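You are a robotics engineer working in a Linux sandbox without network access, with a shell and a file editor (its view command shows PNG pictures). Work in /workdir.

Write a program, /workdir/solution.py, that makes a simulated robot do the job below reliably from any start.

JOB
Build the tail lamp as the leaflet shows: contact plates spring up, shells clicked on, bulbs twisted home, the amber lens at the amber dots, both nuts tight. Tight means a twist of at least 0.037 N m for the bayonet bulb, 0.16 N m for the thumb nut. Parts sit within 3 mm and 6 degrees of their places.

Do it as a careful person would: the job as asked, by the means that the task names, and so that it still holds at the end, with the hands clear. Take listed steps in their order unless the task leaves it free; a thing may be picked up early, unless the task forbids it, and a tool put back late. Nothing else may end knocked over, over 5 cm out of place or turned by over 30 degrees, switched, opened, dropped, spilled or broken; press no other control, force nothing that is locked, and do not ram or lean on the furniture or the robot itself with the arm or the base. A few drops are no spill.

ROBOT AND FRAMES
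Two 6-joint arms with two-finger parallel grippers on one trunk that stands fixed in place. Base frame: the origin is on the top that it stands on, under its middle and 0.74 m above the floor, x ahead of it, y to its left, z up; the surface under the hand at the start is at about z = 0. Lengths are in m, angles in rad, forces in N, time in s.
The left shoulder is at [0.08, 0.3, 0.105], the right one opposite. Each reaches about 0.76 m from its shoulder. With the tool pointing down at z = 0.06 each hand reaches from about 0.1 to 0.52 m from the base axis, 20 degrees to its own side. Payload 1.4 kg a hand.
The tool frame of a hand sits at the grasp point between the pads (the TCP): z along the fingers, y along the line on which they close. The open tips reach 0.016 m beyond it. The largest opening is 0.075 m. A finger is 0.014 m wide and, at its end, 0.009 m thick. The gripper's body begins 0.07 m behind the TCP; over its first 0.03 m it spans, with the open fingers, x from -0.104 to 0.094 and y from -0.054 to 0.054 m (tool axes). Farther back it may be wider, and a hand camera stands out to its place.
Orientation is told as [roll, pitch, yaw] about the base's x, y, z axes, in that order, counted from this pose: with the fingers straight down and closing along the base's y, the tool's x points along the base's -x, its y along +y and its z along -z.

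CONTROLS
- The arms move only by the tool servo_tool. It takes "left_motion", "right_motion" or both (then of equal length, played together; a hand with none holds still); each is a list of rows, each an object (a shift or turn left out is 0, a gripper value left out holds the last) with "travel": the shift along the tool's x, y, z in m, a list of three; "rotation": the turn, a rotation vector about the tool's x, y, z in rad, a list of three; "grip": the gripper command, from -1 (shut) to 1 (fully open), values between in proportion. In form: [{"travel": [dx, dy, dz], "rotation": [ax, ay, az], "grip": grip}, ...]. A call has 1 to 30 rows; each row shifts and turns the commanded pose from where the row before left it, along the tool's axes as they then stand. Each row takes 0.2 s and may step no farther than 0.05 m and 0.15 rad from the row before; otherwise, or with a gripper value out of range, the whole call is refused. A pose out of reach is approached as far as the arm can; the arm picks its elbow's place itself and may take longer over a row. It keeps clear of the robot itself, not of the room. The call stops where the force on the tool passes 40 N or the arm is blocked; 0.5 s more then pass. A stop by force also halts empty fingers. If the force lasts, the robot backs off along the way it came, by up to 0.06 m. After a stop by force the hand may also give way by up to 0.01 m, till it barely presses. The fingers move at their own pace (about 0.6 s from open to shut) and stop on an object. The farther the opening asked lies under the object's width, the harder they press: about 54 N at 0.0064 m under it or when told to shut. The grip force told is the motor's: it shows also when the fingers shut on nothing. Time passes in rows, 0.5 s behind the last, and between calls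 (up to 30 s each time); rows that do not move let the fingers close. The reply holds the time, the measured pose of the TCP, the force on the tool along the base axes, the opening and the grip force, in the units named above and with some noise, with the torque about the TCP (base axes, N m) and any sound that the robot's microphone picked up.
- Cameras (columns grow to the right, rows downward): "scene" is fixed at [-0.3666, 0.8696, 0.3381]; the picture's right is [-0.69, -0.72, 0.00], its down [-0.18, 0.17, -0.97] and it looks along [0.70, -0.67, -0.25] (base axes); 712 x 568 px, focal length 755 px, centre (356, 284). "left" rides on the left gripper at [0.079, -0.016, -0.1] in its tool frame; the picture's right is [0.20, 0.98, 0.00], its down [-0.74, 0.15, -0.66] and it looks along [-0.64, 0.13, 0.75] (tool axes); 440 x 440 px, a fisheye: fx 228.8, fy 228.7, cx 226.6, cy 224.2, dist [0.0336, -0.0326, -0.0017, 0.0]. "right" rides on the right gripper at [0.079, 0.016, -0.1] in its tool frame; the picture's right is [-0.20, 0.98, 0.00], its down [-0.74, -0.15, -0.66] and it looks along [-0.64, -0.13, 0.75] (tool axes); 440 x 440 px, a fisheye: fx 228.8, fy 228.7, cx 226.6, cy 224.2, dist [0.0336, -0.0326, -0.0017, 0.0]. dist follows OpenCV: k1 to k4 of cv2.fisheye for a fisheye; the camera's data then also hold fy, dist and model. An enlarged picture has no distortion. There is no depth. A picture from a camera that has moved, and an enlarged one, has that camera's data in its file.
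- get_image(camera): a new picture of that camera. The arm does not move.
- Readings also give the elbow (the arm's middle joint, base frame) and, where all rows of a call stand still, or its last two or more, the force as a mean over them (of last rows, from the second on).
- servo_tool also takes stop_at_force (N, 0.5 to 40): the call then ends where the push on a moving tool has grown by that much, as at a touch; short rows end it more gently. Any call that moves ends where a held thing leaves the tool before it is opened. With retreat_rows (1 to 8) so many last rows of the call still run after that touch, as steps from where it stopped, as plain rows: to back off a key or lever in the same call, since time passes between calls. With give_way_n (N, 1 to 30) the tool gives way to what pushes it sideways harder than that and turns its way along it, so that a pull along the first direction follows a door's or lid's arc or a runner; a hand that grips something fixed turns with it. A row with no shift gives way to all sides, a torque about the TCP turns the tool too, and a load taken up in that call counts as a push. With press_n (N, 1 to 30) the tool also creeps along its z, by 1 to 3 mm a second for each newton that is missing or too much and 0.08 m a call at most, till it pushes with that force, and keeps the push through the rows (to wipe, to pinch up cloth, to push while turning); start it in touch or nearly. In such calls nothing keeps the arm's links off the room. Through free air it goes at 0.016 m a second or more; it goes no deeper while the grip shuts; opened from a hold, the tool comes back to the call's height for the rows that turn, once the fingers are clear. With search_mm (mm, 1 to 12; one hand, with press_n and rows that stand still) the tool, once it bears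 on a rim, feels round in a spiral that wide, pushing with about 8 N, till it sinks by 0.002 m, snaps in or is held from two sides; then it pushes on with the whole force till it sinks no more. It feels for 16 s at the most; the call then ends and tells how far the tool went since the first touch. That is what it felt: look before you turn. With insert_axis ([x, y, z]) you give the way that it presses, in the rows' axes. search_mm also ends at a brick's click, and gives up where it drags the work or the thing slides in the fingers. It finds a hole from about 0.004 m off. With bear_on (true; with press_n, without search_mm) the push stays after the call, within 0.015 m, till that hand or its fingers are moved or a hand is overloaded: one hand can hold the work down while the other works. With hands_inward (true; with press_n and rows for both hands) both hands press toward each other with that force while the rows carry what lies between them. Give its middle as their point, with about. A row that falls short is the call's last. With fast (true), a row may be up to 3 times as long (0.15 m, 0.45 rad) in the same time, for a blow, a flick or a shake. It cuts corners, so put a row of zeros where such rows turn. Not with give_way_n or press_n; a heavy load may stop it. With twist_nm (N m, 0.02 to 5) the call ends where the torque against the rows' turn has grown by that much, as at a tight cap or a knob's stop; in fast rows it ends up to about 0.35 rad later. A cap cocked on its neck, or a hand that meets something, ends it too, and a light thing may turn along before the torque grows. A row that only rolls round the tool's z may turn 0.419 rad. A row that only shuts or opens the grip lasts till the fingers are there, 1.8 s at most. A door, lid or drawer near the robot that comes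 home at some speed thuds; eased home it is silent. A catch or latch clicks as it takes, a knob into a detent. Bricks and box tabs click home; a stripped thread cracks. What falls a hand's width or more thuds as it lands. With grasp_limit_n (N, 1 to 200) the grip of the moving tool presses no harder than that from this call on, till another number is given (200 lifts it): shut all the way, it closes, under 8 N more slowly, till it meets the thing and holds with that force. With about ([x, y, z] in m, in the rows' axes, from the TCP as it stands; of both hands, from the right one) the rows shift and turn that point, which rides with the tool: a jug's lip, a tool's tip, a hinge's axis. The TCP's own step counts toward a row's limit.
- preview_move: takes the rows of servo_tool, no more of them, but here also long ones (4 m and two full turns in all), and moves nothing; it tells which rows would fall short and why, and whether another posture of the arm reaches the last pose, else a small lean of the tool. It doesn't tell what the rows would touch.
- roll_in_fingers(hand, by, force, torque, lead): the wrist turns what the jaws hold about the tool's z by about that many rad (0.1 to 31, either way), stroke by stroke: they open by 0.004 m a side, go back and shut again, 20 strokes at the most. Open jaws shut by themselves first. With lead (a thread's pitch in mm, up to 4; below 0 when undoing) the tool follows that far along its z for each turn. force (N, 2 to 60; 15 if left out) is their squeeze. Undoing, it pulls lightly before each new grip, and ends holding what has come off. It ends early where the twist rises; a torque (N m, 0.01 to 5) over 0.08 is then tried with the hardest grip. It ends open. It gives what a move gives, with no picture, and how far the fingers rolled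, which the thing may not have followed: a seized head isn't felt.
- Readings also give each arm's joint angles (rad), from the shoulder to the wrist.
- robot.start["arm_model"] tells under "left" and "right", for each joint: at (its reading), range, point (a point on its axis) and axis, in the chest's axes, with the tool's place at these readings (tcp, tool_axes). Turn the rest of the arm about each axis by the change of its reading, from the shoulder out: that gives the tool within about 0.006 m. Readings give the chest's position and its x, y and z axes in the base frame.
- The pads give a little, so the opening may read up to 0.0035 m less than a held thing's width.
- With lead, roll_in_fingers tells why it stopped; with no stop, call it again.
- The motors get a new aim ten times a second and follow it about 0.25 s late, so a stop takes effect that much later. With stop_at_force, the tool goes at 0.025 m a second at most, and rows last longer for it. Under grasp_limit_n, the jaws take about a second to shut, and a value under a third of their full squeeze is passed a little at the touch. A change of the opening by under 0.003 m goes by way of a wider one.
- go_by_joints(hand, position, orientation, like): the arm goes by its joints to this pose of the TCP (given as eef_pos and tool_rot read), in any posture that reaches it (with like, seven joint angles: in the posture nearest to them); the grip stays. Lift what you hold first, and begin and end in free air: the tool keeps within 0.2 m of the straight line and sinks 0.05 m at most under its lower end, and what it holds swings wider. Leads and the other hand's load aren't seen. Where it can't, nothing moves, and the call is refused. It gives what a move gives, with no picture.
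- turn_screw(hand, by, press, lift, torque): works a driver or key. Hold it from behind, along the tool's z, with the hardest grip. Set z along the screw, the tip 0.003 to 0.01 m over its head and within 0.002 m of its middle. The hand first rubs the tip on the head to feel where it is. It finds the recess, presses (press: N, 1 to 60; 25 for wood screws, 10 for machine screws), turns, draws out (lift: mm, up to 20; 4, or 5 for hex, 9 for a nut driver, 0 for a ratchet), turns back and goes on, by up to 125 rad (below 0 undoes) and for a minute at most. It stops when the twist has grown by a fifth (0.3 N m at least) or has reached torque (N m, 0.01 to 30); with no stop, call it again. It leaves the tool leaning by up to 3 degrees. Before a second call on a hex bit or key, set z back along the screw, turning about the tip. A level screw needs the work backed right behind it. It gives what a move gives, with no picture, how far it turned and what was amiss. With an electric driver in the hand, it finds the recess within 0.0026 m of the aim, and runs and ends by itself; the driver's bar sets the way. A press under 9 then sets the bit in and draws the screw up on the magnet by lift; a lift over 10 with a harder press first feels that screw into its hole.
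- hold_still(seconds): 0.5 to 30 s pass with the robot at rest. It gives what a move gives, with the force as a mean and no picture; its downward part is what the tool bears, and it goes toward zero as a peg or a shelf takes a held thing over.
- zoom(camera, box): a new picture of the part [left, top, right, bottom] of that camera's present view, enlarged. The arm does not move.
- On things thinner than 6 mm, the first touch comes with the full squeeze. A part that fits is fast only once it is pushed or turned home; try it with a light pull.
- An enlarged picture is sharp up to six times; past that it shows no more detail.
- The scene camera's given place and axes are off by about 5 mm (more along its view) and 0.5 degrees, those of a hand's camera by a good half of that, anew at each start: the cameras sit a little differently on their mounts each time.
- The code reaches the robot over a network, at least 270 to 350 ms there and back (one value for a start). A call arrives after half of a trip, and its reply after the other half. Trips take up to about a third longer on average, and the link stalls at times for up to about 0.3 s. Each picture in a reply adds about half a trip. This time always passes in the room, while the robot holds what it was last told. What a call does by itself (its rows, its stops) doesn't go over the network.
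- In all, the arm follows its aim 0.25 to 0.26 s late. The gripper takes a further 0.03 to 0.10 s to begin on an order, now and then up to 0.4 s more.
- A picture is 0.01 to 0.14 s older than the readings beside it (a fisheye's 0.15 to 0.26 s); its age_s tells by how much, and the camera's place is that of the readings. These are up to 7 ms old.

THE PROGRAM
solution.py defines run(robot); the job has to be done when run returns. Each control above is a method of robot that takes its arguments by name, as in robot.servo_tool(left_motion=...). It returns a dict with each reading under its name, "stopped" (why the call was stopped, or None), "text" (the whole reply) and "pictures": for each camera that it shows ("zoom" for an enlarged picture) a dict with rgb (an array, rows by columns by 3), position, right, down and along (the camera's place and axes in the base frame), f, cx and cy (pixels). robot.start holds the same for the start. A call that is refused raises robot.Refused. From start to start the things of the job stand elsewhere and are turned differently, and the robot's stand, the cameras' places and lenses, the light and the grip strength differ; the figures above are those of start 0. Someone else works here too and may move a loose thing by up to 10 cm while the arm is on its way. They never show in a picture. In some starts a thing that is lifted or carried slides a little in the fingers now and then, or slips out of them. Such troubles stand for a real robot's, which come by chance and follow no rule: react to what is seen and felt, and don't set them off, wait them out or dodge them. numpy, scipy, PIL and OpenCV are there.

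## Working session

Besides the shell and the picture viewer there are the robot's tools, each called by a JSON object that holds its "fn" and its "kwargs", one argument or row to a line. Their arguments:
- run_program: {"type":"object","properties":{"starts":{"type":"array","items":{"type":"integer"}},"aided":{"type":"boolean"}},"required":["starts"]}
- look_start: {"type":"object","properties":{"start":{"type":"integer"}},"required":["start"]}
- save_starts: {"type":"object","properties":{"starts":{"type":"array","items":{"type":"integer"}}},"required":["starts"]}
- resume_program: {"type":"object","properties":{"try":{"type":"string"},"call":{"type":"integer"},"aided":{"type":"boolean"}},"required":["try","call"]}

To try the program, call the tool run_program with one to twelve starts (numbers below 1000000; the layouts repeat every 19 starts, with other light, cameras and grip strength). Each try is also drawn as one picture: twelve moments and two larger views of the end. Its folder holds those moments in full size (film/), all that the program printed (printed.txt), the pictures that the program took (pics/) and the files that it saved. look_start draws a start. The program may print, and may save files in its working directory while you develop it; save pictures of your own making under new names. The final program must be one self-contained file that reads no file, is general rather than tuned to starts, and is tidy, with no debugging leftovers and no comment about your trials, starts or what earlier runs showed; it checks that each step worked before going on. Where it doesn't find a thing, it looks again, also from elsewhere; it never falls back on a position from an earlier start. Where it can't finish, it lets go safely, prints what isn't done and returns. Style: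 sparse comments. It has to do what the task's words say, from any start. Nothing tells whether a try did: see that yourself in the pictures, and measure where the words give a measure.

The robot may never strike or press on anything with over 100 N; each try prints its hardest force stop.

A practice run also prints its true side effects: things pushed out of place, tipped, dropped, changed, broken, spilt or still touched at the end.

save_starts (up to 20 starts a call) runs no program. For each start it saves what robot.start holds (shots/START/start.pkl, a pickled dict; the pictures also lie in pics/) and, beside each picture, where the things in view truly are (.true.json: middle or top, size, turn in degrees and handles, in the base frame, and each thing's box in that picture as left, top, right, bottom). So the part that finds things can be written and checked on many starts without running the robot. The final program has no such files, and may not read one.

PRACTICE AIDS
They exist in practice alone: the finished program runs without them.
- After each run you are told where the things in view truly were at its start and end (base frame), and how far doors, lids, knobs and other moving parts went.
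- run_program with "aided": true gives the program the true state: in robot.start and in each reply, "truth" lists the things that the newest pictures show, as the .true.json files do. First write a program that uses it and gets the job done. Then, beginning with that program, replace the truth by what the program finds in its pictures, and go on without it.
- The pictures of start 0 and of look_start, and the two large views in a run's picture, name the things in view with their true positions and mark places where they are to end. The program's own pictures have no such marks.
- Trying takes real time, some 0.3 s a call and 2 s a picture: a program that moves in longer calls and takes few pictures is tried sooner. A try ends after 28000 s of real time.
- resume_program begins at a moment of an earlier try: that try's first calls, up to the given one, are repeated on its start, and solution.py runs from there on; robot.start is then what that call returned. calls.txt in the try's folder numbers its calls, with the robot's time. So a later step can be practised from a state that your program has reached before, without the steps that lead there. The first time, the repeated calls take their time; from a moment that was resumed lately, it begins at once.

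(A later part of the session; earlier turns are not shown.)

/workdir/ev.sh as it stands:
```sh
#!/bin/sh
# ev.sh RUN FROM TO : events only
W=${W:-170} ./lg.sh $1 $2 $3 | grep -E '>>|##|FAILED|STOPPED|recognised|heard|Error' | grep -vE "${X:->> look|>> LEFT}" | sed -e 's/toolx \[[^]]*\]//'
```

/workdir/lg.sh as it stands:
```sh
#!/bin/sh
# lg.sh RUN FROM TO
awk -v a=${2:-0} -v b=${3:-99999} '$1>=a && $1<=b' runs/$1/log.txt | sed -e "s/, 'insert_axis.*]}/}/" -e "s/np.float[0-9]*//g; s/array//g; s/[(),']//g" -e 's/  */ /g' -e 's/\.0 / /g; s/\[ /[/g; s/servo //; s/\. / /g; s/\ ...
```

{"fn": "run_program", "kwargs": {
  "starts": [0,1,2,5,7,8,9,11,13,15,16,17],
  "aided": true
}}

```text
start 0: the program ran to its end; ended at 1424 s after 527 calls; force stops 0; side effects: none; picture: runs/028_start0/film.png
truly, at the start (base frame, m): bulb contact plate middle [0.184, 0.472, 0.007], turned -44.0 degrees; bulb contact plate middle [0.248, 0.349, 0.005], turned -129.0 degrees; bulb contact plate middle [0.294, 0.288, 0.007], turned -5.0 degrees; amber lens middle [0.454, 0.332, 0.031], turned -6.0 degrees; red lens middle [0.483, 0.508, 0.031], turned -117.0 degrees; white lens middle [0.429, 0.416, 0.031], turned 76.0 degrees; bezel middle [0.477, -0.223, 0.017], turned -88.0 degrees; socket shell middle [0.278, 0.412, 0.017], turned 23.0 degrees; bayonet bulb middle [0.167, -0.104, 0.019], turned -55.0 degrees; socket shell middle [0.343, 0.442, 0.017], turned -81.0 degrees; bayonet bulb middle [0.128, -0.18, 0.019], turned -162.0 degrees; socket shell middle [0.476, 0.184, 0.017], turned 81.0 degrees; bayonet bulb middle [0.302, -0.2, 0.019], turned -12.0 degrees; thumb nut middle [0.365, -0.101, 0.008], turned 166.0 degrees; thumb nut middle [0.394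, -0.252, 0.008], turned 85.0 degrees; bezel rest middle [0.477, -0.223, 0.007], turned -88.0 degrees
truly, at the end (base frame, m): bulb contact plate middle [0.184, 0.472, 0.007], turned -44.0 degrees; bulb contact plate middle [0.248, 0.349, 0.005], turned -129.0 degrees; bulb contact plate middle [0.294, 0.288, 0.007], turned -5.0 degrees; amber lens middle [0.36, 0.167, 0.047], turned -57.0 degrees; red lens middle [0.36, 0.1, 0.047], turned 103.0 degrees; white lens middle [0.36, 0.034, 0.047], turned -33.0 degrees; bezel middle [0.476, -0.219, 0.017], turned -88.0 degrees; socket shell middle [0.278, 0.412, 0.017], turned 23.0 degrees; bayonet bulb middle [0.167, -0.104, 0.019], turned -55.0 degrees; socket shell middle [0.343, 0.442, 0.017], turned -81.0 degrees; bayonet bulb middle [0.128, -0.18, 0.019], turned -162.0 degrees; socket shell middle [0.476, 0.184, 0.017], turned 81.0 degrees; bayonet bulb middle [0.302, -0.2, 0.019], turned -12.0 degrees; thumb nut middle [0.365, -0.101, 0.008], turned 166.0 degrees; thumb nut middle [0.394, -0.252, 0.008], turned 85.0 degrees; bezel rest middle [0.478, -0.223, 0.007], turned -89.0 degrees

start 1: the program ran to its end; ended at 1156 s after 447 calls; force stops 0; side effects: none; picture: runs/028_start1/film.png
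truly, at the start (base frame, m): bulb contact plate middle [0.246, 0.535, 0.007], turned 53.0 degrees; bulb contact plate middle [0.212, 0.342, 0.025], turned -166.0 degrees; bulb contact plate middle [0.24, 0.274, 0.011], turned 29.0 degrees; amber lens middle [0.476, 0.31, 0.031], turned 43.0 degrees; red lens middle [0.463, 0.518, 0.031], turned 96.0 degrees; white lens middle [0.416, 0.43, 0.031], turned 93.0 degrees; bezel middle [0.476, -0.098, 0.017], turned -93.0 degrees; socket shell middle [0.324, 0.563, 0.017], turned 69.0 degrees; bayonet bulb middle [0.218, -0.052, 0.019], turned -73.0 degrees; socket shell middle [0.282, 0.409, 0.017], turned 44.0 degrees; bayonet bulb middle [0.189, -0.172, 0.019], turned -13.0 degrees; socket shell middle [0.347, 0.363, 0.017], turned 100.0 degrees; bayonet bulb middle [0.354, -0.265, 0.019], turned 51.0 degrees; thumb nut middle [0.259, 0.015, 0.008], turned -108.0 degrees; thumb nut middle [0.337, -0.1, 0.008], turned 79.0 degrees; bezel rest middle [0.476, -0.098, 0.007], turned -93.0 degrees
truly, at the end (base frame, m): bulb contact plate middle [0.246, 0.535, 0.007], turned 53.0 degrees; bulb contact plate middle [0.212, 0.342, 0.025], turned -166.0 degrees; bulb contact plate middle [0.24, 0.274, 0.011], turned 29.0 degrees; amber lens middle [0.482, -0.036, 0.052], turned 14.0 degrees; red lens middle [0.476, -0.101, 0.052], turned 18.0 degrees; white lens middle [0.472, -0.167, 0.052], turned 19.0 degrees; bezel middle [0.476, -0.102, 0.032], turned -95.0 degrees; socket shell middle [0.324, 0.563, 0.017], turned 69.0 degrees; bayonet bulb middle [0.218, -0.052, 0.019], turned -73.0 degrees; socket shell middle [0.282, 0.409, 0.017], turned 44.0 degrees; bayonet bulb middle [0.189, -0.172, 0.019], turned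 -13.0 degrees; socket shell middle [0.347, 0.363, 0.017], turned 100.0 degrees; bayonet bulb middle [0.354, -0.265, 0.019], turned 51.0 degrees; thumb nut middle [0.359, 0.277, 0.016], turned 0.0 degrees; thumb nut middle [0.337, -0.1, 0.008], turned 79.0 degrees; plate board middle [0.212, 0.342, 0.009], turned -96.0 degrees

start 2: the program ran to its end; ended at 1678 s after 637 calls; force stops 0; side effects: none; picture: runs/028_start2/film.png
truly, at the start (base frame, m): bulb contact plate middle [0.161, 0.04, 0.007], turned 96.0 degrees; bulb contact plate middle [0.157, -0.033, 0.025], turned -130.0 degrees; bulb contact plate middle [0.25, -0.104, 0.007], turned 55.0 degrees; amber lens middle [0.44, -0.09, 0.031], turned 47.0 degrees; red lens middle [0.444, 0.18, 0.031], turned -174.0 degrees; white lens middle [0.586, 0.008, 0.031], turned -113.0 degrees; bezel middle [0.479, -0.64, 0.017], turned -96.0 degrees; socket shell middle [0.292, -0.035, 0.017], turned 1.0 degrees; bayonet bulb middle [0.186, -0.418, 0.019], turned 14.0 degrees; socket shell middle [0.372, 0.0, 0.017], turned -95.0 degrees; bayonet bulb middle [0.143, -0.504, 0.019], turned -91.0 degrees; socket shell middle [0.24, -0.197, 0.017], turned 46.0 degrees; bayonet bulb middle [0.315, -0.584, 0.019], turned 60.0 degrees; thumb nut middle [0.239, -0.425, 0.008], turned -136.0 degrees; thumb nut middle [0.386, -0.603, 0.008], turned -16.0 degrees; bulb block middle [0.26, -0.575, 0.009], turned -90.0 degrees
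truly, at the end (base frame, m): bulb contact plate middle [0.161, 0.04, 0.007], turned 96.0 degrees; bulb contact plate middle [0.157, -0.033, 0.025], turned -130.0 degrees; bulb contact plate middle [0.25, -0.104, 0.007], turned 55.0 degrees; amber lens middle [0.36, -0.235, 0.047], turned 6.0 degrees; red lens middle [0.36, -0.301, 0.047], turned -170.0 degrees; white lens middle [0.36, -0.367, 0.047], turned -79.0 degrees; bezel middle [0.361, -0.301, 0.026], turned -90.0 degrees; socket shell middle [0.292, -0.035, 0.017], turned 1.0 degrees; bayonet bulb middle [0.186, -0.418, 0.019], turned 14.0 degrees; socket shell middle [0.372, 0.0, 0.017], turned -95.0 degrees; bayonet bulb middle [0.143, -0.504, 0.019], turned -91.0 degrees; socket shell middle [0.24, -0.197, 0.017], turned 46.0 degrees; bayonet bulb middle [0.315, -0.584, 0.019], turned 60.0 degrees; thumb nut middle [0.361, -0.176, 0.036], turned 10.0 degrees; thumb nut middle [0.359, -0.426, 0.036], turned -125.0 degrees; tail lamp back middle [0.36, -0.301, 0.022], turned -90.0 degrees

start 5: the program ran to its end; ended at 1483 s after 570 calls; force stops 0; side effects: none; picture: runs/028_start5/film.png
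truly, at the start (base frame, m): bulb contact plate middle [0.191, 0.348, 0.025], turned -69.0 degrees; bulb contact plate middle [0.207, 0.41, 0.007], turned -20.0 degrees; bulb contact plate middle [0.246, 0.286, 0.005], turned 160.0 degrees; amber lens middle [0.473, 0.315, 0.031], turned 140.0 degrees; red lens middle [0.598, 0.416, 0.031], turned -177.0 degrees; white lens middle [0.281, 0.415, 0.031], turned -10.0 degrees; bezel middle [0.476, -0.149, 0.017], turned -91.0 degrees; socket shell middle [0.468, 0.465, 0.017], turned 135.0 degrees; bayonet bulb middle [0.074, -0.058, 0.019], turned -13.0 degrees; socket shell middle [0.374, 0.376, 0.017], turned 94.0 degrees; bayonet bulb middle [0.211, -0.055, 0.019], turned -6.0 degrees; socket shell middle [0.334, 0.309, 0.017], turned 37.0 degrees; bayonet bulb middle [0.182, -0.191, 0.019], turned 66.0 degrees; thumb nut middle [0.257, 0.009, 0.008], turned -126.0 degrees; thumb nut middle [0.404, -0.174, 0.008], turned -163.0 degrees; bezel rest middle [0.476, -0.149, 0.007], turned -91.0 degrees
truly, at the end (base frame, m): bulb contact plate middle [0.191, 0.348, 0.025], turned -69.0 degrees; bulb contact plate middle [0.207, 0.41, 0.007], turned -20.0 degrees; bulb contact plate middle [0.246, 0.286, 0.005], turned 160.0 degrees; amber lens middle [0.359, 0.166, 0.047], turned 94.0 degrees; red lens middle [0.359, 0.1, 0.047], turned 109.0 degrees; white lens middle [0.359, 0.034, 0.047], turned -101.0 degrees; bezel middle [0.359, 0.099, 0.026], turned -90.0 degrees; socket shell middle [0.468, 0.465, 0.017], turned 135.0 degrees; bayonet bulb middle [0.074, -0.058, 0.019], turned -13.0 degrees; socket shell middle [0.374, 0.376, 0.017], turned 94.0 degrees; bayonet bulb middle [0.211, -0.055, 0.019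], turned -6.0 degrees; socket shell middle [0.334, 0.309, 0.017], turned 37.0 degrees; bayonet bulb middle [0.182, -0.191, 0.019], turned 66.0 degrees; thumb nut middle [0.359, 0.225, 0.036], turned -10.0 degrees; thumb nut middle [0.359, -0.025, 0.042], turned 90.0 degrees; plate board middle [0.196, 0.3, 0.009], turned -84.0 degrees

start 7: the program ran to its end; ended at 1657 s after 595 calls; force stops 0; side effects: none; picture: runs/028_start7/film.png
truly, at the start (base frame, m): bulb contact plate middle [0.154, 0.078, 0.007], turned 48.0 degrees; bulb contact plate middle [0.121, 0.012, 0.007], turned 180.0 degrees; bulb contact plate middle [0.244, -0.102, 0.007], turned 58.0 degrees; amber lens middle [0.424, -0.147, 0.031], turned 82.0 degrees; red lens middle [0.394, 0.161, 0.031], turned -75.0 degrees; white lens middle [0.533, 0.024, 0.031], turned 95.0 degrees; bezel middle [0.42, -0.577, 0.017], turned -96.0 degrees; socket shell middle [0.283, 0.168, 0.017], turned 138.0 degrees; bayonet bulb middle [0.332, -0.492, 0.019], turned -159.0 degrees; socket shell middle [0.385, 0.035, 0.017], turned -154.0 degrees; bayonet bulb middle [0.154, -0.45, 0.019], turned -70.0 degrees; socket shell middle [0.364, -0.034, 0.017], turned 75.0 degrees; bayonet bulb middle [0.116, -0.59, 0.019], turned 114.0 degrees; thumb nut middle [0.203, -0.401, 0.008], turned 132.0 degrees; thumb nut middle [0.34, -0.588, 0.008], turned 30.0 degrees; bulb block middle [0.21, -0.525, 0.009], turned -90.0 degrees
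truly, at the end (base frame, m): bulb contact plate middle [0.154, 0.078, 0.007], turned 48.0 degrees; bulb contact plate middle [0.121, 0.012, 0.007], turned 180.0 degrees; bulb contact plate middle [0.244, -0.102, 0.007], turned 58.0 degrees; amber lens middle [0.31, -0.183, 0.047], turned -147.0 degrees; red lens middle [0.31, -0.249, 0.047], turned -57.0 degrees; white lens middle [0.309, -0.316, 0.047], turned 25.0 degrees; bezel middle [0.31, -0.25, 0.026], turned -90.0 degrees; socket shell middle [0.283, 0.168, 0.017], turned 138.0 degrees; bayonet bulb middle [0.332, -0.492, 0.019], turned -159.0 degrees; socket shell middle [0.385, 0.035, 0.017], turned -154.0 degrees; bayonet bulb middle [0.154, -0.45, 0.019], turned -70.0 degrees; socket shell middle [0.364, -0.034, 0.017], turned 75.0 degrees; bayonet bulb middle [0.116, -0.59, 0.019], turned 114.0 degrees; thumb nut middle [0.31, -0.125, 0.036], turned -118.0 degrees; thumb nut middle [0.309, -0.375, 0.036], turned 143.0 degrees; tail lamp back middle [0.31, -0.25, 0.022], turned -90.0 degrees

start 8: the program ran to its end; ended at 1700 s after 666 calls; force stops 0; side effects: none; picture: runs/028_start8/film.png
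truly, at the start (base frame, m): bulb contact plate middle [0.253, 0.395, 0.008], turned 66.0 degrees; bulb contact plate middle [0.193, 0.299, 0.007], turned -34.0 degrees; bulb contact plate middle [0.28, 0.182, 0.007], turned 26.0 degrees; amber lens middle [0.437, 0.219, 0.031], turned 136.0 degrees; red lens middle [0.465, 0.417, 0.031], turned -100.0 degrees; white lens middle [0.44, 0.339, 0.031], turned 105.0 degrees; bezel middle [0.486, -0.251, 0.017], turned -88.0 degrees; socket shell middle [0.353, 0.353, 0.017], turned 82.0 degrees; bayonet bulb middle [0.223, -0.144, 0.019], turned -94.0 degrees; socket shell middle [0.216, 0.147, 0.017], turned 60.0 degrees; bayonet bulb middle [0.339, -0.217, 0.019], turned 16.0 degrees; socket shell middle [0.34, 0.252, 0.017], turned 49.0 degrees; bayonet bulb middle [0.222, -0.447, 0.019], turned -34.0 degrees; thumb nut middle [0.383, -0.331, 0.008], turned -19.0 degrees; thumb nut middle [0.378, -0.265, 0.008], turned -159.0 degrees; bezel rest middle [0.486, -0.251, 0.007], turned -88.0 degrees
truly, at the end (base frame, m): bulb contact plate middle [0.253, 0.395, 0.008], turned 66.0 degrees; bulb contact plate middle [0.193, 0.299, 0.007], turned -34.0 degrees; bulb contact plate middle [0.28, 0.182, 0.007], turned 26.0 degrees; amber lens middle [0.361, 0.066, 0.047], turned 124.0 degrees; red lens middle [0.36, 0.0, 0.047], turned 123.0 degrees; white lens middle [0.36, -0.066, 0.047], turned 34.0 degrees; bezel middle [0.36, -0.001, 0.026], turned 89.0 degrees; bayonet bulb middle [0.223, -0.144, 0.019], turned -94.0 degrees; socket shell middle [0.216, 0.147, 0.017], turned 60.0 degrees; bayonet bulb middle [0.339, -0.217, 0.019], turned 16.0 degrees; socket shell middle [0.34, 0.252, 0.017], turned 49.0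 degrees; bayonet bulb middle [0.222, -0.447, 0.019], turned -34.0 degrees; thumb nut middle [0.383, -0.331, 0.008], turned -19.0 degrees; thumb nut middle [0.361, 0.124, 0.036], turned -57.0 degrees; tail lamp back middle [0.36, -0.001, 0.022], turned -90.0 degrees; plate board middle [0.262, 0.292, 0.009], turned -100.0 degrees

start 9: the program ran to its end; ended at 1581 s after 609 calls; force stops 0; side effects: none; picture: runs/028_start9/film.png
truly, at the start (base frame, m): bulb contact plate middle [0.129, 0.181, 0.012], turned 23.0 degrees; bulb contact plate middle [0.21, 0.212, 0.007], turned 45.0 degrees; bulb contact plate middle [0.159, 0.018, 0.012], turned 70.0 degrees; amber lens middle [0.392, 0.191, 0.031], turned -174.0 degrees; red lens middle [0.476, 0.328, 0.031], turned -81.0 degrees; white lens middle [0.394, 0.282, 0.031], turned 122.0 degrees; bezel middle [0.465, -0.411, 0.017], turned -75.0 degrees; socket shell middle [0.221, 0.38, 0.017], turned 165.0 degrees; socket shell middle [0.273, 0.196, 0.017], turned -151.0 degrees; bayonet bulb middle [0.144, -0.401, 0.019], turned -25.0 degrees; socket shell middle [0.237, 0.083, 0.017], turned 104.0 degrees; bayonet bulb middle [0.33, -0.401, 0.019], turned 166.0 degrees; thumb nut middle [0.263, -0.256, 0.008], turned 92.0 degrees; thumb nut middle [0.354, -0.496, 0.008], turned 30.0 degrees; bezel rest middle [0.465, -0.411, 0.007], turned -75.0 degrees; bulb block middle [0.26, -0.375, 0.009], turned -90.0 degrees
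truly, at the end (base frame, m): bulb contact plate middle [0.129, 0.181, 0.012], turned 23.0 degrees; bulb contact plate middle [0.21, 0.212, 0.007], turned 45.0 degrees; bulb contact plate middle [0.159, 0.018, 0.012], turned 70.0 degrees; amber lens middle [0.36, -0.034, 0.047], turned -147.0 degrees; red lens middle [0.36, -0.1, 0.047], turned -144.0 degrees; white lens middle [0.359, -0.166, 0.047], turned 74.0 degrees; bezel middle [0.359, -0.099, 0.026], turned 90.0 degrees; socket shell middle [0.221, 0.38, 0.017], turned 165.0 degrees; bayonet bulb middle [0.203, -0.287, 0.019], turned -71.0 degrees; socket shell middle [0.273, 0.196, 0.017], turned -151.0 degrees; bayonet bulb middle [0.144, -0.401, 0.019], turned -25.0 degrees; socket shell middle [0.237, 0.083, 0.017], turned 104.0 degrees; bayonet bulb middle [0.33, -0.401, 0.019], turned 166.0 degrees; thumb nut middle [0.359, -0.225, 0.036], turned 28.0 degrees; thumb nut middle [0.361, 0.025, 0.036], turned -160.0 degrees; tail lamp back middle [0.36, -0.1, 0.022], turned -90.0 degrees

start 11: the program ran to its end; ended at 1491 s after 530 calls; force stops 0; side effects: none; picture: runs/028_start11/film.png
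truly, at the start (base frame, m): bulb contact plate middle [0.139, -0.055, 0.017], turned -172.0 degrees; bulb contact plate middle [0.201, 0.015, 0.007], turned 36.0 degrees; bulb contact plate middle [0.211, -0.096, 0.007], turned -55.0 degrees; amber lens middle [0.472, -0.043, 0.031], turned -132.0 degrees; red lens middle [0.469, 0.195, 0.031], turned -5.0 degrees; white lens middle [0.483, 0.097, 0.031], turned -122.0 degrees; bezel middle [0.468, -0.595, 0.017], turned -94.0 degrees; socket shell middle [0.303, 0.012, 0.017], turned 64.0 degrees; bayonet bulb middle [0.341, -0.588, 0.019], turned -42.0 degrees; socket shell middle [0.385, -0.006, 0.017], turned -62.0 degrees; bayonet bulb middle [0.099, -0.496, 0.019], turned 55.0 degrees; socket shell middle [0.252, -0.202, 0.017], turned 130.0 degrees; bayonet bulb middle [0.275, -0.725, 0.019], turned -28.0 degrees; thumb nut middle [0.361, -0.534, 0.008], turned 152.0 degrees; thumb nut middle [0.398, -0.683, 0.008], turned 87.0 degrees; bulb block middle [0.26, -0.575, 0.009], turned -90.0 degrees
truly, at the end (base frame, m): bulb contact plate middle [0.139, -0.055, 0.017], turned -172.0 degrees; bulb contact plate middle [0.201, 0.015, 0.007], turned 36.0 degrees; bulb contact plate middle [0.211, -0.096, 0.007], turned -55.0 degrees; amber lens middle [0.36, -0.234, 0.047], turned -169.0 degrees; red lens middle [0.248, 0.03, 0.031], turned 30.0 degrees; white lens middle [0.462, -0.351, 0.024], turned 84.0 degrees; bezel middle [0.459, -0.6, 0.017], turned -95.0 degrees; socket shell middle [0.303, 0.012, 0.017], turned 64.0 degrees; bayonet bulb middle [0.341, -0.588, 0.019], turned -42.0 degrees; socket shell middle [0.385, -0.006, 0.017], turned -62.0 degrees; bayonet bulb middle [0.099, -0.496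, 0.019], turned 55.0 degrees; socket shell middle [0.252, -0.202, 0.017], turned 130.0 degrees; bayonet bulb middle [0.275, -0.725, 0.019], turned -28.0 degrees; thumb nut middle [0.361, -0.534, 0.008], turned 152.0 degrees; thumb nut middle [0.398, -0.683, 0.008], turned 87.0 degrees; bezel rest middle [0.467, -0.597, 0.007], turned -93.0 degrees

start 13: the program ran to its end; ended at 1428 s after 553 calls; force stops 0; side effects: none; picture: runs/028_start13/film.png
truly, at the start (base frame, m): bulb contact plate middle [0.167, 0.046, 0.007], turned 2.0 degrees; bulb contact plate middle [0.186, 0.003, 0.007], turned -86.0 degrees; bulb contact plate middle [0.195, -0.076, 0.007], turned 170.0 degrees; amber lens middle [0.458, -0.097, 0.031], turned -1.0 degrees; red lens middle [0.446, 0.08, 0.031], turned 173.0 degrees; white lens middle [0.55, 0.007, 0.031], turned 58.0 degrees; bezel middle [0.431, -0.652, 0.017], turned -89.0 degrees; socket shell middle [0.408, -0.018, 0.017], turned 12.0 degrees; bayonet bulb middle [0.277, -0.527, 0.019], turned 169.0 degrees; socket shell middle [0.215, -0.176, 0.017], turned 66.0 degrees; bayonet bulb middle [0.172, -0.442, 0.024], turned 114.0 degrees; socket shell middle [0.215, -0.281, 0.017], turned 0.0 degrees; bayonet bulb middle [0.211, -0.663, 0.019], turned -58.0 degrees; thumb nut middle [0.33, -0.512, 0.008], turned -160.0 degrees; thumb nut middle [0.283, -0.631, 0.008], turned -77.0 degrees; tail lamp back middle [0.36, -0.3, 0.022], turned -90.0 degrees
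truly, at the end (base frame, m): bulb contact plate middle [0.167, 0.046, 0.007], turned 2.0 degrees; bulb contact plate middle [0.186, 0.003, 0.007], turned -86.0 degrees; bulb contact plate middle [0.195, -0.076, 0.007], turned 170.0 degrees; amber lens middle [0.36, -0.233, 0.047], turned -99.0 degrees; red lens middle [0.36, -0.299, 0.047], turned -81.0 degrees; white lens middle [0.36, -0.365, 0.047], turned -21.0 degrees; bezel middle [0.361, -0.299, 0.026], turned -90.0 degrees; socket shell middle [0.408, -0.018, 0.017], turned 12.0 degrees; bayonet bulb middle [0.277, -0.527, 0.019], turned 169.0 degrees; socket shell middle [0.215, -0.176, 0.017], turned 66.0 degrees; bayonet bulb middle [0.172, -0.442, 0.024], turned 114.0 degrees; socket shell middle [0.215, -0.281, 0.017], turned 0.0 degrees; bayonet bulb middle [0.211, -0.663, 0.019], turned -58.0 degrees; thumb nut middle [0.351, -0.076, 0.008], turned -49.0 degrees; thumb nut middle [0.359, -0.425, 0.036], turned -50.0 degrees; tail lamp back middle [0.36, -0.3, 0.022], turned -90.0 degrees

start 15: the program ran to its end; ended at 1508 s after 578 calls; force stops 0; side effects: none; picture: runs/028_start15/film.png
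truly, at the start (base frame, m): bulb contact plate middle [0.161, 0.442, 0.007], turned 119.0 degrees; bulb contact plate middle [0.194, 0.331, 0.025], turned -166.0 degrees; bulb contact plate middle [0.167, 0.244, 0.007], turned -20.0 degrees; amber lens middle [0.482, 0.285, 0.031], turned 103.0 degrees; red lens middle [0.371, 0.597, 0.031], turned -73.0 degrees; white lens middle [0.439, 0.441, 0.031], turned 36.0 degrees; bezel middle [0.429, -0.258, 0.017], turned -93.0 degrees; socket shell middle [0.285, 0.516, 0.017], turned 144.0 degrees; bayonet bulb middle [0.158, -0.168, 0.019], turned 161.0 degrees; socket shell middle [0.441, 0.363, 0.017], turned -129.0 degrees; bayonet bulb middle [0.259, -0.129, 0.019], turned -96.0 degrees; socket shell middle [0.348, 0.314, 0.017], turned -5.0 degrees; bayonet bulb middle [0.266, -0.231, 0.019], turned -123.0 degrees; thumb nut middle [0.179, -0.051, 0.008], turned 82.0 degrees; thumb nut middle [0.243, -0.309, 0.008], turned -125.0 degrees; bezel rest middle [0.429, -0.258, 0.007], turned -93.0 degrees
truly, at the end (base frame, m): bulb contact plate middle [0.161, 0.442, 0.007], turned 119.0 degrees; bulb contact plate middle [0.194, 0.331, 0.025], turned -166.0 degrees; bulb contact plate middle [0.167, 0.244, 0.007], turned -20.0 degrees; amber lens middle [0.361, 0.165, 0.047], turned 52.0 degrees; red lens middle [0.36, 0.099, 0.047], turned 170.0 degrees; white lens middle [0.506, -0.009, 0.024], turned 7.0 degrees; bezel middle [0.359, 0.098, 0.026], turned -91.0 degrees; socket shell middle [0.285, 0.516, 0.017], turned 144.0 degrees; bayonet bulb middle [0.158, -0.168, 0.019], turned 161.0 degrees; socket shell middle [0.441, 0.363, 0.017], turned -129.0 degrees; bayonet bulb middle [0.259, -0.129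, 0.019], turned -96.0 degrees; socket shell middle [0.348, 0.314, 0.017], turned -5.0 degrees; bayonet bulb middle [0.266, -0.231, 0.019], turned -123.0 degrees; thumb nut middle [0.361, 0.224, 0.036], turned 179.0 degrees; thumb nut middle [0.243, -0.309, 0.008], turned -125.0 degrees; tail lamp back middle [0.36, 0.099, 0.022], turned -90.0 degrees

start 16: the program ran to its end; ended at 1326 s after 525 calls; force stops 0; side effects: none; picture: runs/028_start16/film.png
truly, at the start (base frame, m): bulb contact plate middle [0.107, 0.52, 0.007], turned -84.0 degrees; bulb contact plate middle [0.151, 0.423, 0.022], turned -13.0 degrees; bulb contact plate middle [0.16, 0.367, 0.007], turned -149.0 degrees; amber lens middle [0.467, 0.261, 0.031], turned -123.0 degrees; red lens middle [0.484, 0.6, 0.031], turned -145.0 degrees; white lens middle [0.473, 0.47, 0.031], turned 122.0 degrees; bezel middle [0.485, -0.095, 0.017], turned -90.0 degrees; socket shell middle [0.329, 0.62, 0.017], turned 49.0 degrees; bayonet bulb middle [0.232, 0.057, 0.019], turned 79.0 degrees; socket shell middle [0.302, 0.492, 0.017], turned 153.0 degrees; bayonet bulb middle [0.195, -0.038, 0.019], turned -159.0 degrees; socket shell middle [0.229, 0.415, 0.017], turned 152.0 degrees; bayonet bulb middle [0.135, -0.048, 0.019], turned -30.0 degrees; thumb nut middle [0.337, -0.006, 0.008], turned -140.0 degrees; thumb nut middle [0.377, -0.126, 0.008], turned -51.0 degrees; plate board middle [0.119, 0.445, 0.009], turned -52.0 degrees
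truly, at the end (base frame, m): bulb contact plate middle [0.107, 0.52, 0.007], turned -84.0 degrees; bulb contact plate middle [0.16, 0.367, 0.007], turned -149.0 degrees; amber lens middle [0.359, 0.266, 0.047], turned -98.0 degrees; red lens middle [0.359, 0.2, 0.047], turned -54.0 degrees; white lens middle [0.359, 0.135, 0.047], turned 11.0 degrees; bezel middle [0.359, 0.2, 0.026], turned -90.0 degrees; socket shell middle [0.329, 0.62, 0.017], turned 49.0 degrees; bayonet bulb middle [0.232, 0.057, 0.019], turned 79.0 degrees; bayonet bulb middle [0.195, -0.038, 0.019], turned -159.0 degrees; socket shell middle [0.229, 0.415, 0.017], turned 152.0 degrees; bayonet bulb middle [0.135, -0.048, 0.019], turned -30.0 degrees; thumb nut middle [0.359, 0.326, 0.036], turned 40.0 degrees; thumb nut middle [0.359, 0.076, 0.036], turned 142.0 degrees; tail lamp back middle [0.359, 0.201, 0.022], turned -90.0 degrees; bulb block middle [0.26, -0.075, 0.009], turned -90.0 degrees; bezel rest middle [0.486, -0.095, 0.007], turned -90.0 degrees

start 17: the program ran to its end; ended at 1334 s after 548 calls; force stops 0; side effects: none; picture: runs/028_start17/film.png
truly, at the start (base frame, m): bulb contact plate middle [0.156, 0.516, 0.007], turned -115.0 degrees; bulb contact plate middle [0.15, 0.454, 0.007], turned -29.0 degrees; bulb contact plate middle [0.172, 0.321, 0.007], turned 140.0 degrees; amber lens middle [0.404, 0.351, 0.031], turned -149.0 degrees; red lens middle [0.463, 0.621, 0.031], turned -110.0 degrees; white lens middle [0.41, 0.456, 0.031], turned 75.0 degrees; bezel middle [0.418, -0.094, 0.017], turned -93.0 degrees; socket shell middle [0.386, 0.548, 0.017], turned 74.0 degrees; bayonet bulb middle [0.248, -0.042, 0.009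], turned -44.0 degrees; socket shell middle [0.3, 0.485, 0.017], turned 17.0 degrees; bayonet bulb middle [0.067, 0.054, 0.019], turned 155.0 degrees; socket shell middle [0.441, 0.224, 0.017], turned -161.0 degrees; bayonet bulb middle [0.212, -0.234, 0.019], turned -165.0 degrees; thumb nut middle [0.333, -0.06, 0.008], turned 170.0 degrees; thumb nut middle [0.317, -0.192, 0.008], turned 172.0 degrees; plate board middle [0.21, 0.44, 0.009], turned -90.0 degrees
truly, at the end (base frame, m): bulb contact plate middle [0.15, 0.454, 0.007], turned -29.0 degrees; bulb contact plate middle [0.172, 0.321, 0.007], turned 140.0 degrees; amber lens middle [0.31, 0.216, 0.047], turned 101.0 degrees; red lens middle [0.31, 0.15, 0.047], turned 168.0 degrees; white lens middle [0.31, 0.084, 0.047], turned -34.0 degrees; bezel middle [0.309, 0.151, 0.026], turned -90.0 degrees; socket shell middle [0.386, 0.548, 0.017], turned 74.0 degrees; bayonet bulb middle [0.248, -0.042, 0.009], turned -44.0 degrees; socket shell middle [0.3, 0.485, 0.017], turned 17.0 degrees; bayonet bulb middle [0.067, 0.054, 0.019], turned 155.0 degrees; socket shell middle [0.441, 0.224, 0.017], turned -161.0 degrees; bayonet bulb middle [0.212, -0.234, 0.019], turned -165.0 degrees; thumb nut middle [0.311, 0.275, 0.036], turned -155.0 degrees; thumb nut middle [0.317, -0.192, 0.008], turned 172.0 degrees; tail lamp back middle [0.31, 0.15, 0.022], turned -90.0 degrees; plate board middle [0.21, 0.44, 0.009], turned -90.0 degrees
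```

```bash
cd /workdir; cp -r src old/src_028; W=150 ./ev.sh 028_start2 0 999 | head -120
```

```text
0 ## survey
46 >> amp 8
46 ## examine amber lens [441 -83.9 30.6] 0.78
50 recognised amber lens 0.82 [447.4 -80.6 1.3] 0
50 ## take amber lens [447.4 -80.6 30.6] tilt 0 right cost 0.3 lean 10 final
71 >> pressed amber_lens 66 r est [0.4 0.1 15.6] tilt 0 true -1 -1 16 3 1
72 >> entered amber_lens 66 r est [0.4 0.1 15.6] tilt 0 true -1 -1 16 3 1
76 >> sits True [0.8 0.3 1.3 1.2 -1.8 0 ]
77 ## examine red lens [441.9 185.2 30.6] 0.71
81 recognised red lens 0.81 [436.3 200.3 -7.2] 1
81 ## take red lens [436.3 200.3 30.6] tilt 0 right cost 2.3 lean 43 final
104 >> pressed red_lens 0 r est [1.3 2.2 15.6] tilt 1 true 1 1 16 -173 0
105 >> entered red_lens 0 r est [1.3 2.2 15.6] tilt 1 true 1 1 16 -173 0
109 >> sits True [0.6 0.3 -1 -1.2 -0.2 0 ]
110 ## examine white lens [583.5 15.6 30.6] 0.67
114 recognised white lens 0.66 [585.2 23.9 -1.8] 1
114 ## take white lens [585.2 23.9 30.6] tilt 0 right cost 2.4 lean 43 final
134 >> pressed white_lens -66 r est [0.8 1.8 15.4] tilt 1 true 1 -1 16 -85 0
135 >> entered white_lens -66 r est [0.8 1.8 15.4] tilt 1 true 1 -1 16 -85 0
139 >> sits True [1 0.8 -0.6 0.5 -0.3 0.1]
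140 ## examine bezel [494.1 -632.9 19 ] 1.00
142 ## take bezel [493.3 -634.7 17.9] tilt 0 right cost 4.9 lean 20 final
191 >> STUCK bezel 0 r est [0.6 -0.4 27.5] tilt 3 true 0 1 25 -90 2 1 67 16 0 0 1 16 0 0 -65 16 0
227 >> STUCK bezel 0 r est [0.7 -0.4 27.2] tilt 2 true 0 2 24 -90 2 0 67 16 0 0 1 16 0 0 -65 16 0
262 >> STUCK bezel 0 r est [0.9 -1.7 28.5] tilt 3 true 0 -1 24 -91 3 1 66 16 0 1 0 16 0 0 -66 16 0
262 FAILED in run the bezel does not go into its place
262 ## recover
269 ## examine bezel [493.2 -638.5 19.1] 1.00
272 ## take bezel [492.2 -637.5 17.2] tilt 0 right cost 4.6 lean 20 final
303 >> entered bezel 0 r est [0.8 -0.2 25.2] tilt 1 true 0 1 25 -90 1 0 67 16 0 0 1 16 0 0 -65 16 0
307 >> sits True [0.5 -0.7 -0.4 -0 0.4 0.2]
308 ## examine thumb nut [250.5 -423.2 7.6] 0.75
311 recognised thumb nut 0.85 [253.1 -425.1 -2.9] 1
311 ## take thumb nut [253.1 -425.1 7.6] tilt 0 right cost 1.3 lean 0 final
330 >> pressed thumb_nut 125 r est [-0.4 -0.6 31.5] tilt 0 true 0 0 34 38 0
333 >> entered thumb_nut 125 r est [-0.7 -0.2 32.4] tilt 0 true 0 -1 34 38 2
335 >> stroke 195 stop 180 Tz 0.07 off [1.4 -1.4 -1 ]
336 >> turned thumb_nut 125 r est [1.4 -1.5 31.5] tilt 1 true 0 0 34 -142 0
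341 >> stroke 195 stop 180 Tz 0.09 off [0.6 -0.7 -0.4]
342 >> turned thumb_nut 125 r est [0.6 -0.7 31.1] tilt 1 true 0 0 33 38 1
347 >> stroke 195 stop 180 Tz 0.06 off [1.3 -1.3 -0.9]
348 >> turned thumb_nut 125 r est [1.3 -1.3 30.1] tilt 1 true 0 0 33 -141 0
353 >> stroke 195 stop 180 Tz 0.09 off [0.7 -0.7 0.8]
354 >> turned thumb_nut 125 r est [0.6 -0.7 31.3] tilt 1 true 0 0 32 38 0
359 >> stroke 195 stop 180 Tz 0.06 off [0.9 -1 -0.6]
360 >> turned thumb_nut 125 r est [0.9 -1 29.4] tilt 1 true 0 0 32 -139 1
365 >> stroke 195 stop 180 Tz 0.05 off [1.1 -1.1 0.2]
366 >> turned thumb_nut 125 r est [1 -1.1 29.7] tilt 1 true 0 0 31 41 0
371 >> stroke 195 stop 180 Tz 0.15 off [0.2 -1 -0.3]
372 >> turned thumb_nut 125 r est [0.2 -1 28.7] tilt 1 true 0 0 31 -140 1
377 >> stroke 195 stop 180 Tz 0.20 off [1.6 -1.9 -0.4]
378 >> turned thumb_nut 125 r est [1.5 -2 28.1] tilt 1 true 0 0 30 40 1
383 >> stroke 195 stop 180 Tz 0.13 off [0.3 -0.8 -0.4]
384 >> turned thumb_nut 125 r est [0.3 -0.8 27.6] tilt 0 true 0 0 30 -139 0
389 >> stroke 195 stop 180 Tz 0.08 off [0.9 -1.2 -0.6]
390 >> turned thumb_nut 125 r est [0.8 -1.3 26.9] tilt 1 true 0 0 29 42 1
395 >> stroke 195 stop 180 Tz 0.19 off [1 -1.2 -0.6]
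396 >> turned thumb_nut 125 r est [1 -1.3 26.4] tilt 1 true 0 0 29 -138 1
401 >> stroke 195 stop 180 Tz 0.14 off [0.7 -0.6 -0 ]
402 >> turned thumb_nut 125 r est [0.7 -0.6 26.5] tilt 1 true 0 0 29 43 1
407 >> stroke 195 stop 30 Tz 0.00 off [0.3 -0 0.5]
408 >> turned thumb_nut 125 r est [0.3 -0.1 26.5] tilt 0 true 1 0 28 10 0
413 >> stroke 195 stop 0 Tz 0.06 off [-0.5 1.1 -0.9]
414 >> turned thumb_nut 125 r est [-0.5 1.1 25.1] tilt 1 true 1 0 28 10 0
415 >> stroke 15 stop None Tz 0.32 off [0.4 0.6 -0.3]
415 >> tight True
418 ## examine thumb nut [401.3 -598.2 7.6] 0.86
421 recognised thumb nut 0.84 [402.7 -599.1 -1.4] 1
421 ## take thumb nut [402.7 -599.1 7.6] tilt 0 right cost 1.8 lean 0 final
439 >> pressed thumb_nut -125 r est [-1.1 0 31.8] tilt 0 true -5 2 37 -105 0
441 >> STUCK thumb_nut -125 r est [-0.1 -11.7 33.1] tilt 0 true -3 -8 38 -105 0
448 >> pressed thumb_nut -125 r est [-0.3 0.1 31.8] tilt 0 true -4 2 37 -105 0
453 >> STUCK thumb_nut -125 r est [-1.4 -12.6 31.6] tilt 2 true -4 -9 37 -105 2
460 >> pressed thumb_nut -125 r est [-0.7 0.1 31.5] tilt 0 true -4 2 37 -105 0
465 >> STUCK thumb_nut -125 r est [-1.9 -12.2 33.6] tilt 1 true -4 -8 39 -105 1
472 >> pressed thumb_nut -125 r est [-0.7 -0.3 31.7] tilt 0 true -4 2 37 -105 0
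477 >> STUCK thumb_nut -125 r est [-0.9 -11.4 31.8] tilt 2 true -4 -8 36 -104 2
477 FAILED in run the thumb nut does not go into its place
477 ## recover
484 ## examine thumb nut [371.8 -518.3 3.3] 1.00
487 recognised thumb nut 0.89 [368.5 -518.1 -3.1] 0
487 ## take thumb nut [368.5 -518.1 7.6] tilt 0 right cost 1.8 lean 0 final
505 >> pressed thumb_nut -125 r est [-0.7 -0 34.5] tilt 0 true -3 0 36 -87 3
507 >> STUCK thumb_nut -125 r est [-0.9 -11.4 35.7] tilt 0 true -2 -11 37 -87 3
514 >> pressed thumb_nut -125 r est [1.1 -0.3 32.4] tilt 0 true -1 0 34 -86 0
519 >> STUCK thumb_nut -125 r est [-1.6 -9.6 35 ] tilt 4 true -2 -7 36 -83 3
527 >> pressed thumb_nut -125 r est [0.8 0.1 32.7] tilt 0 true 0 0 34 -81 0
533 >> entered thumb_nut -125 r est [-0.1 -0.7 33.7] tilt 3 true 0 1 34 -80 2
535 >> stroke 105 stop 82 Tz 0.09 off [-0.4 -2.6 -0.3]
536 >> turned thumb_nut -125 r est [-0.4 -2.6 33.4] tilt 1 true -1 0 34 -156 1
540 >> stroke 105 stop None Tz 0.10 off [1.2 -0.1 0.3]
544 >> stroke 105 stop None Tz 0.11 off [0.7 -0.5 -0.4]
548 >> stroke 105 stop None Tz 0.12 off [1 -0 0.2]
552 >> stroke 105 stop None Tz 0.10 off [0.7 -0.1 -0.6]
553 >> turned thumb_nut -125 r est [0.7 -0.1 31.9] tilt 0 true -1 0 33 146 0
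557 >> stroke 105 stop None Tz 0.10 off [0.8 0.1 -0.6]
561 >> stroke 105 stop None Tz 0.12 off [0.1 -0.1 -0.5]
565 >> stroke 105 stop None Tz 0.09 off [-0.1 -0.5 -0.2]
569 >> stroke 105 stop None Tz 0.06 off [1.2 0 -0.9]
570 >> turned thumb_nut -125 r est [1.2 0 30.5] tilt 0 true -1 0 32 90 0
574 >> stroke 105 stop None Tz 0.09 off [0.8 -0.7 -1.2]
578 >> stroke 105 stop None Tz 0.09 off [0.3 -0.3 0.2]
582 >> stroke 105 stop None Tz 0.11 off [0.3 -0.2 -0.1]
586 >> stroke 105 stop None Tz 0.05 off [0.1 -0.9 -0 ]
587 >> turned thumb_nut -125 r est [0.1 -0.9 30.2] tilt 0 true -1 0 31 34 0
591 >> stroke 105 stop None Tz 0.07 off [0.4 -0.4 -0.8]
595 >> stroke 105 stop None Tz 0.09 off [0.5 -0.3 -0.2]
599 >> stroke 105 stop None Tz 0.08 off [0.2 -1 -1.3]
603 >> stroke 105 stop None Tz 0.11 off [0.6 -0.4 -0 ]
604 >> turned thumb_nut -125 r est [0.6 -0.4 29 ] tilt 0 true -1 0 29 -25 0
608 >> stroke 105 stop None Tz 0.11 off [0.9 -0.3 -1.2]
612 >> stroke 105 stop None Tz 0.09 off [0.3 -0 0.3]
616 >> stroke 105 stop None Tz 0.09 off [0.4 -0.1 -0.4]
620 >> stroke 105 stop None Tz 0.08 off [0.7 0.1 -0.7]
621 >> turned thumb_nut -125 r est [0.7 0.1 27.2] tilt 1 true 0 0 28 -83 0
626 >> stroke 105 stop 37 Tz 0.00 off [-0.2 -0.1 -0.2]
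627 >> turned thumb_nut -125 r est [-0.2 -0.1 27.4] tilt 0 true 0 0 28 -114 0
632 >> stroke 105 stop 15 Tz -0.01 off [-0.1 -0.8 -2.7]
633 >> turned thumb_nut -125 r est [-0.1 -0.8 25 ] tilt 0 true 0 0 28 -116 0
634 >> stroke 30 stop None Tz 0.43 off [-0.5 -2 -0.6]
```

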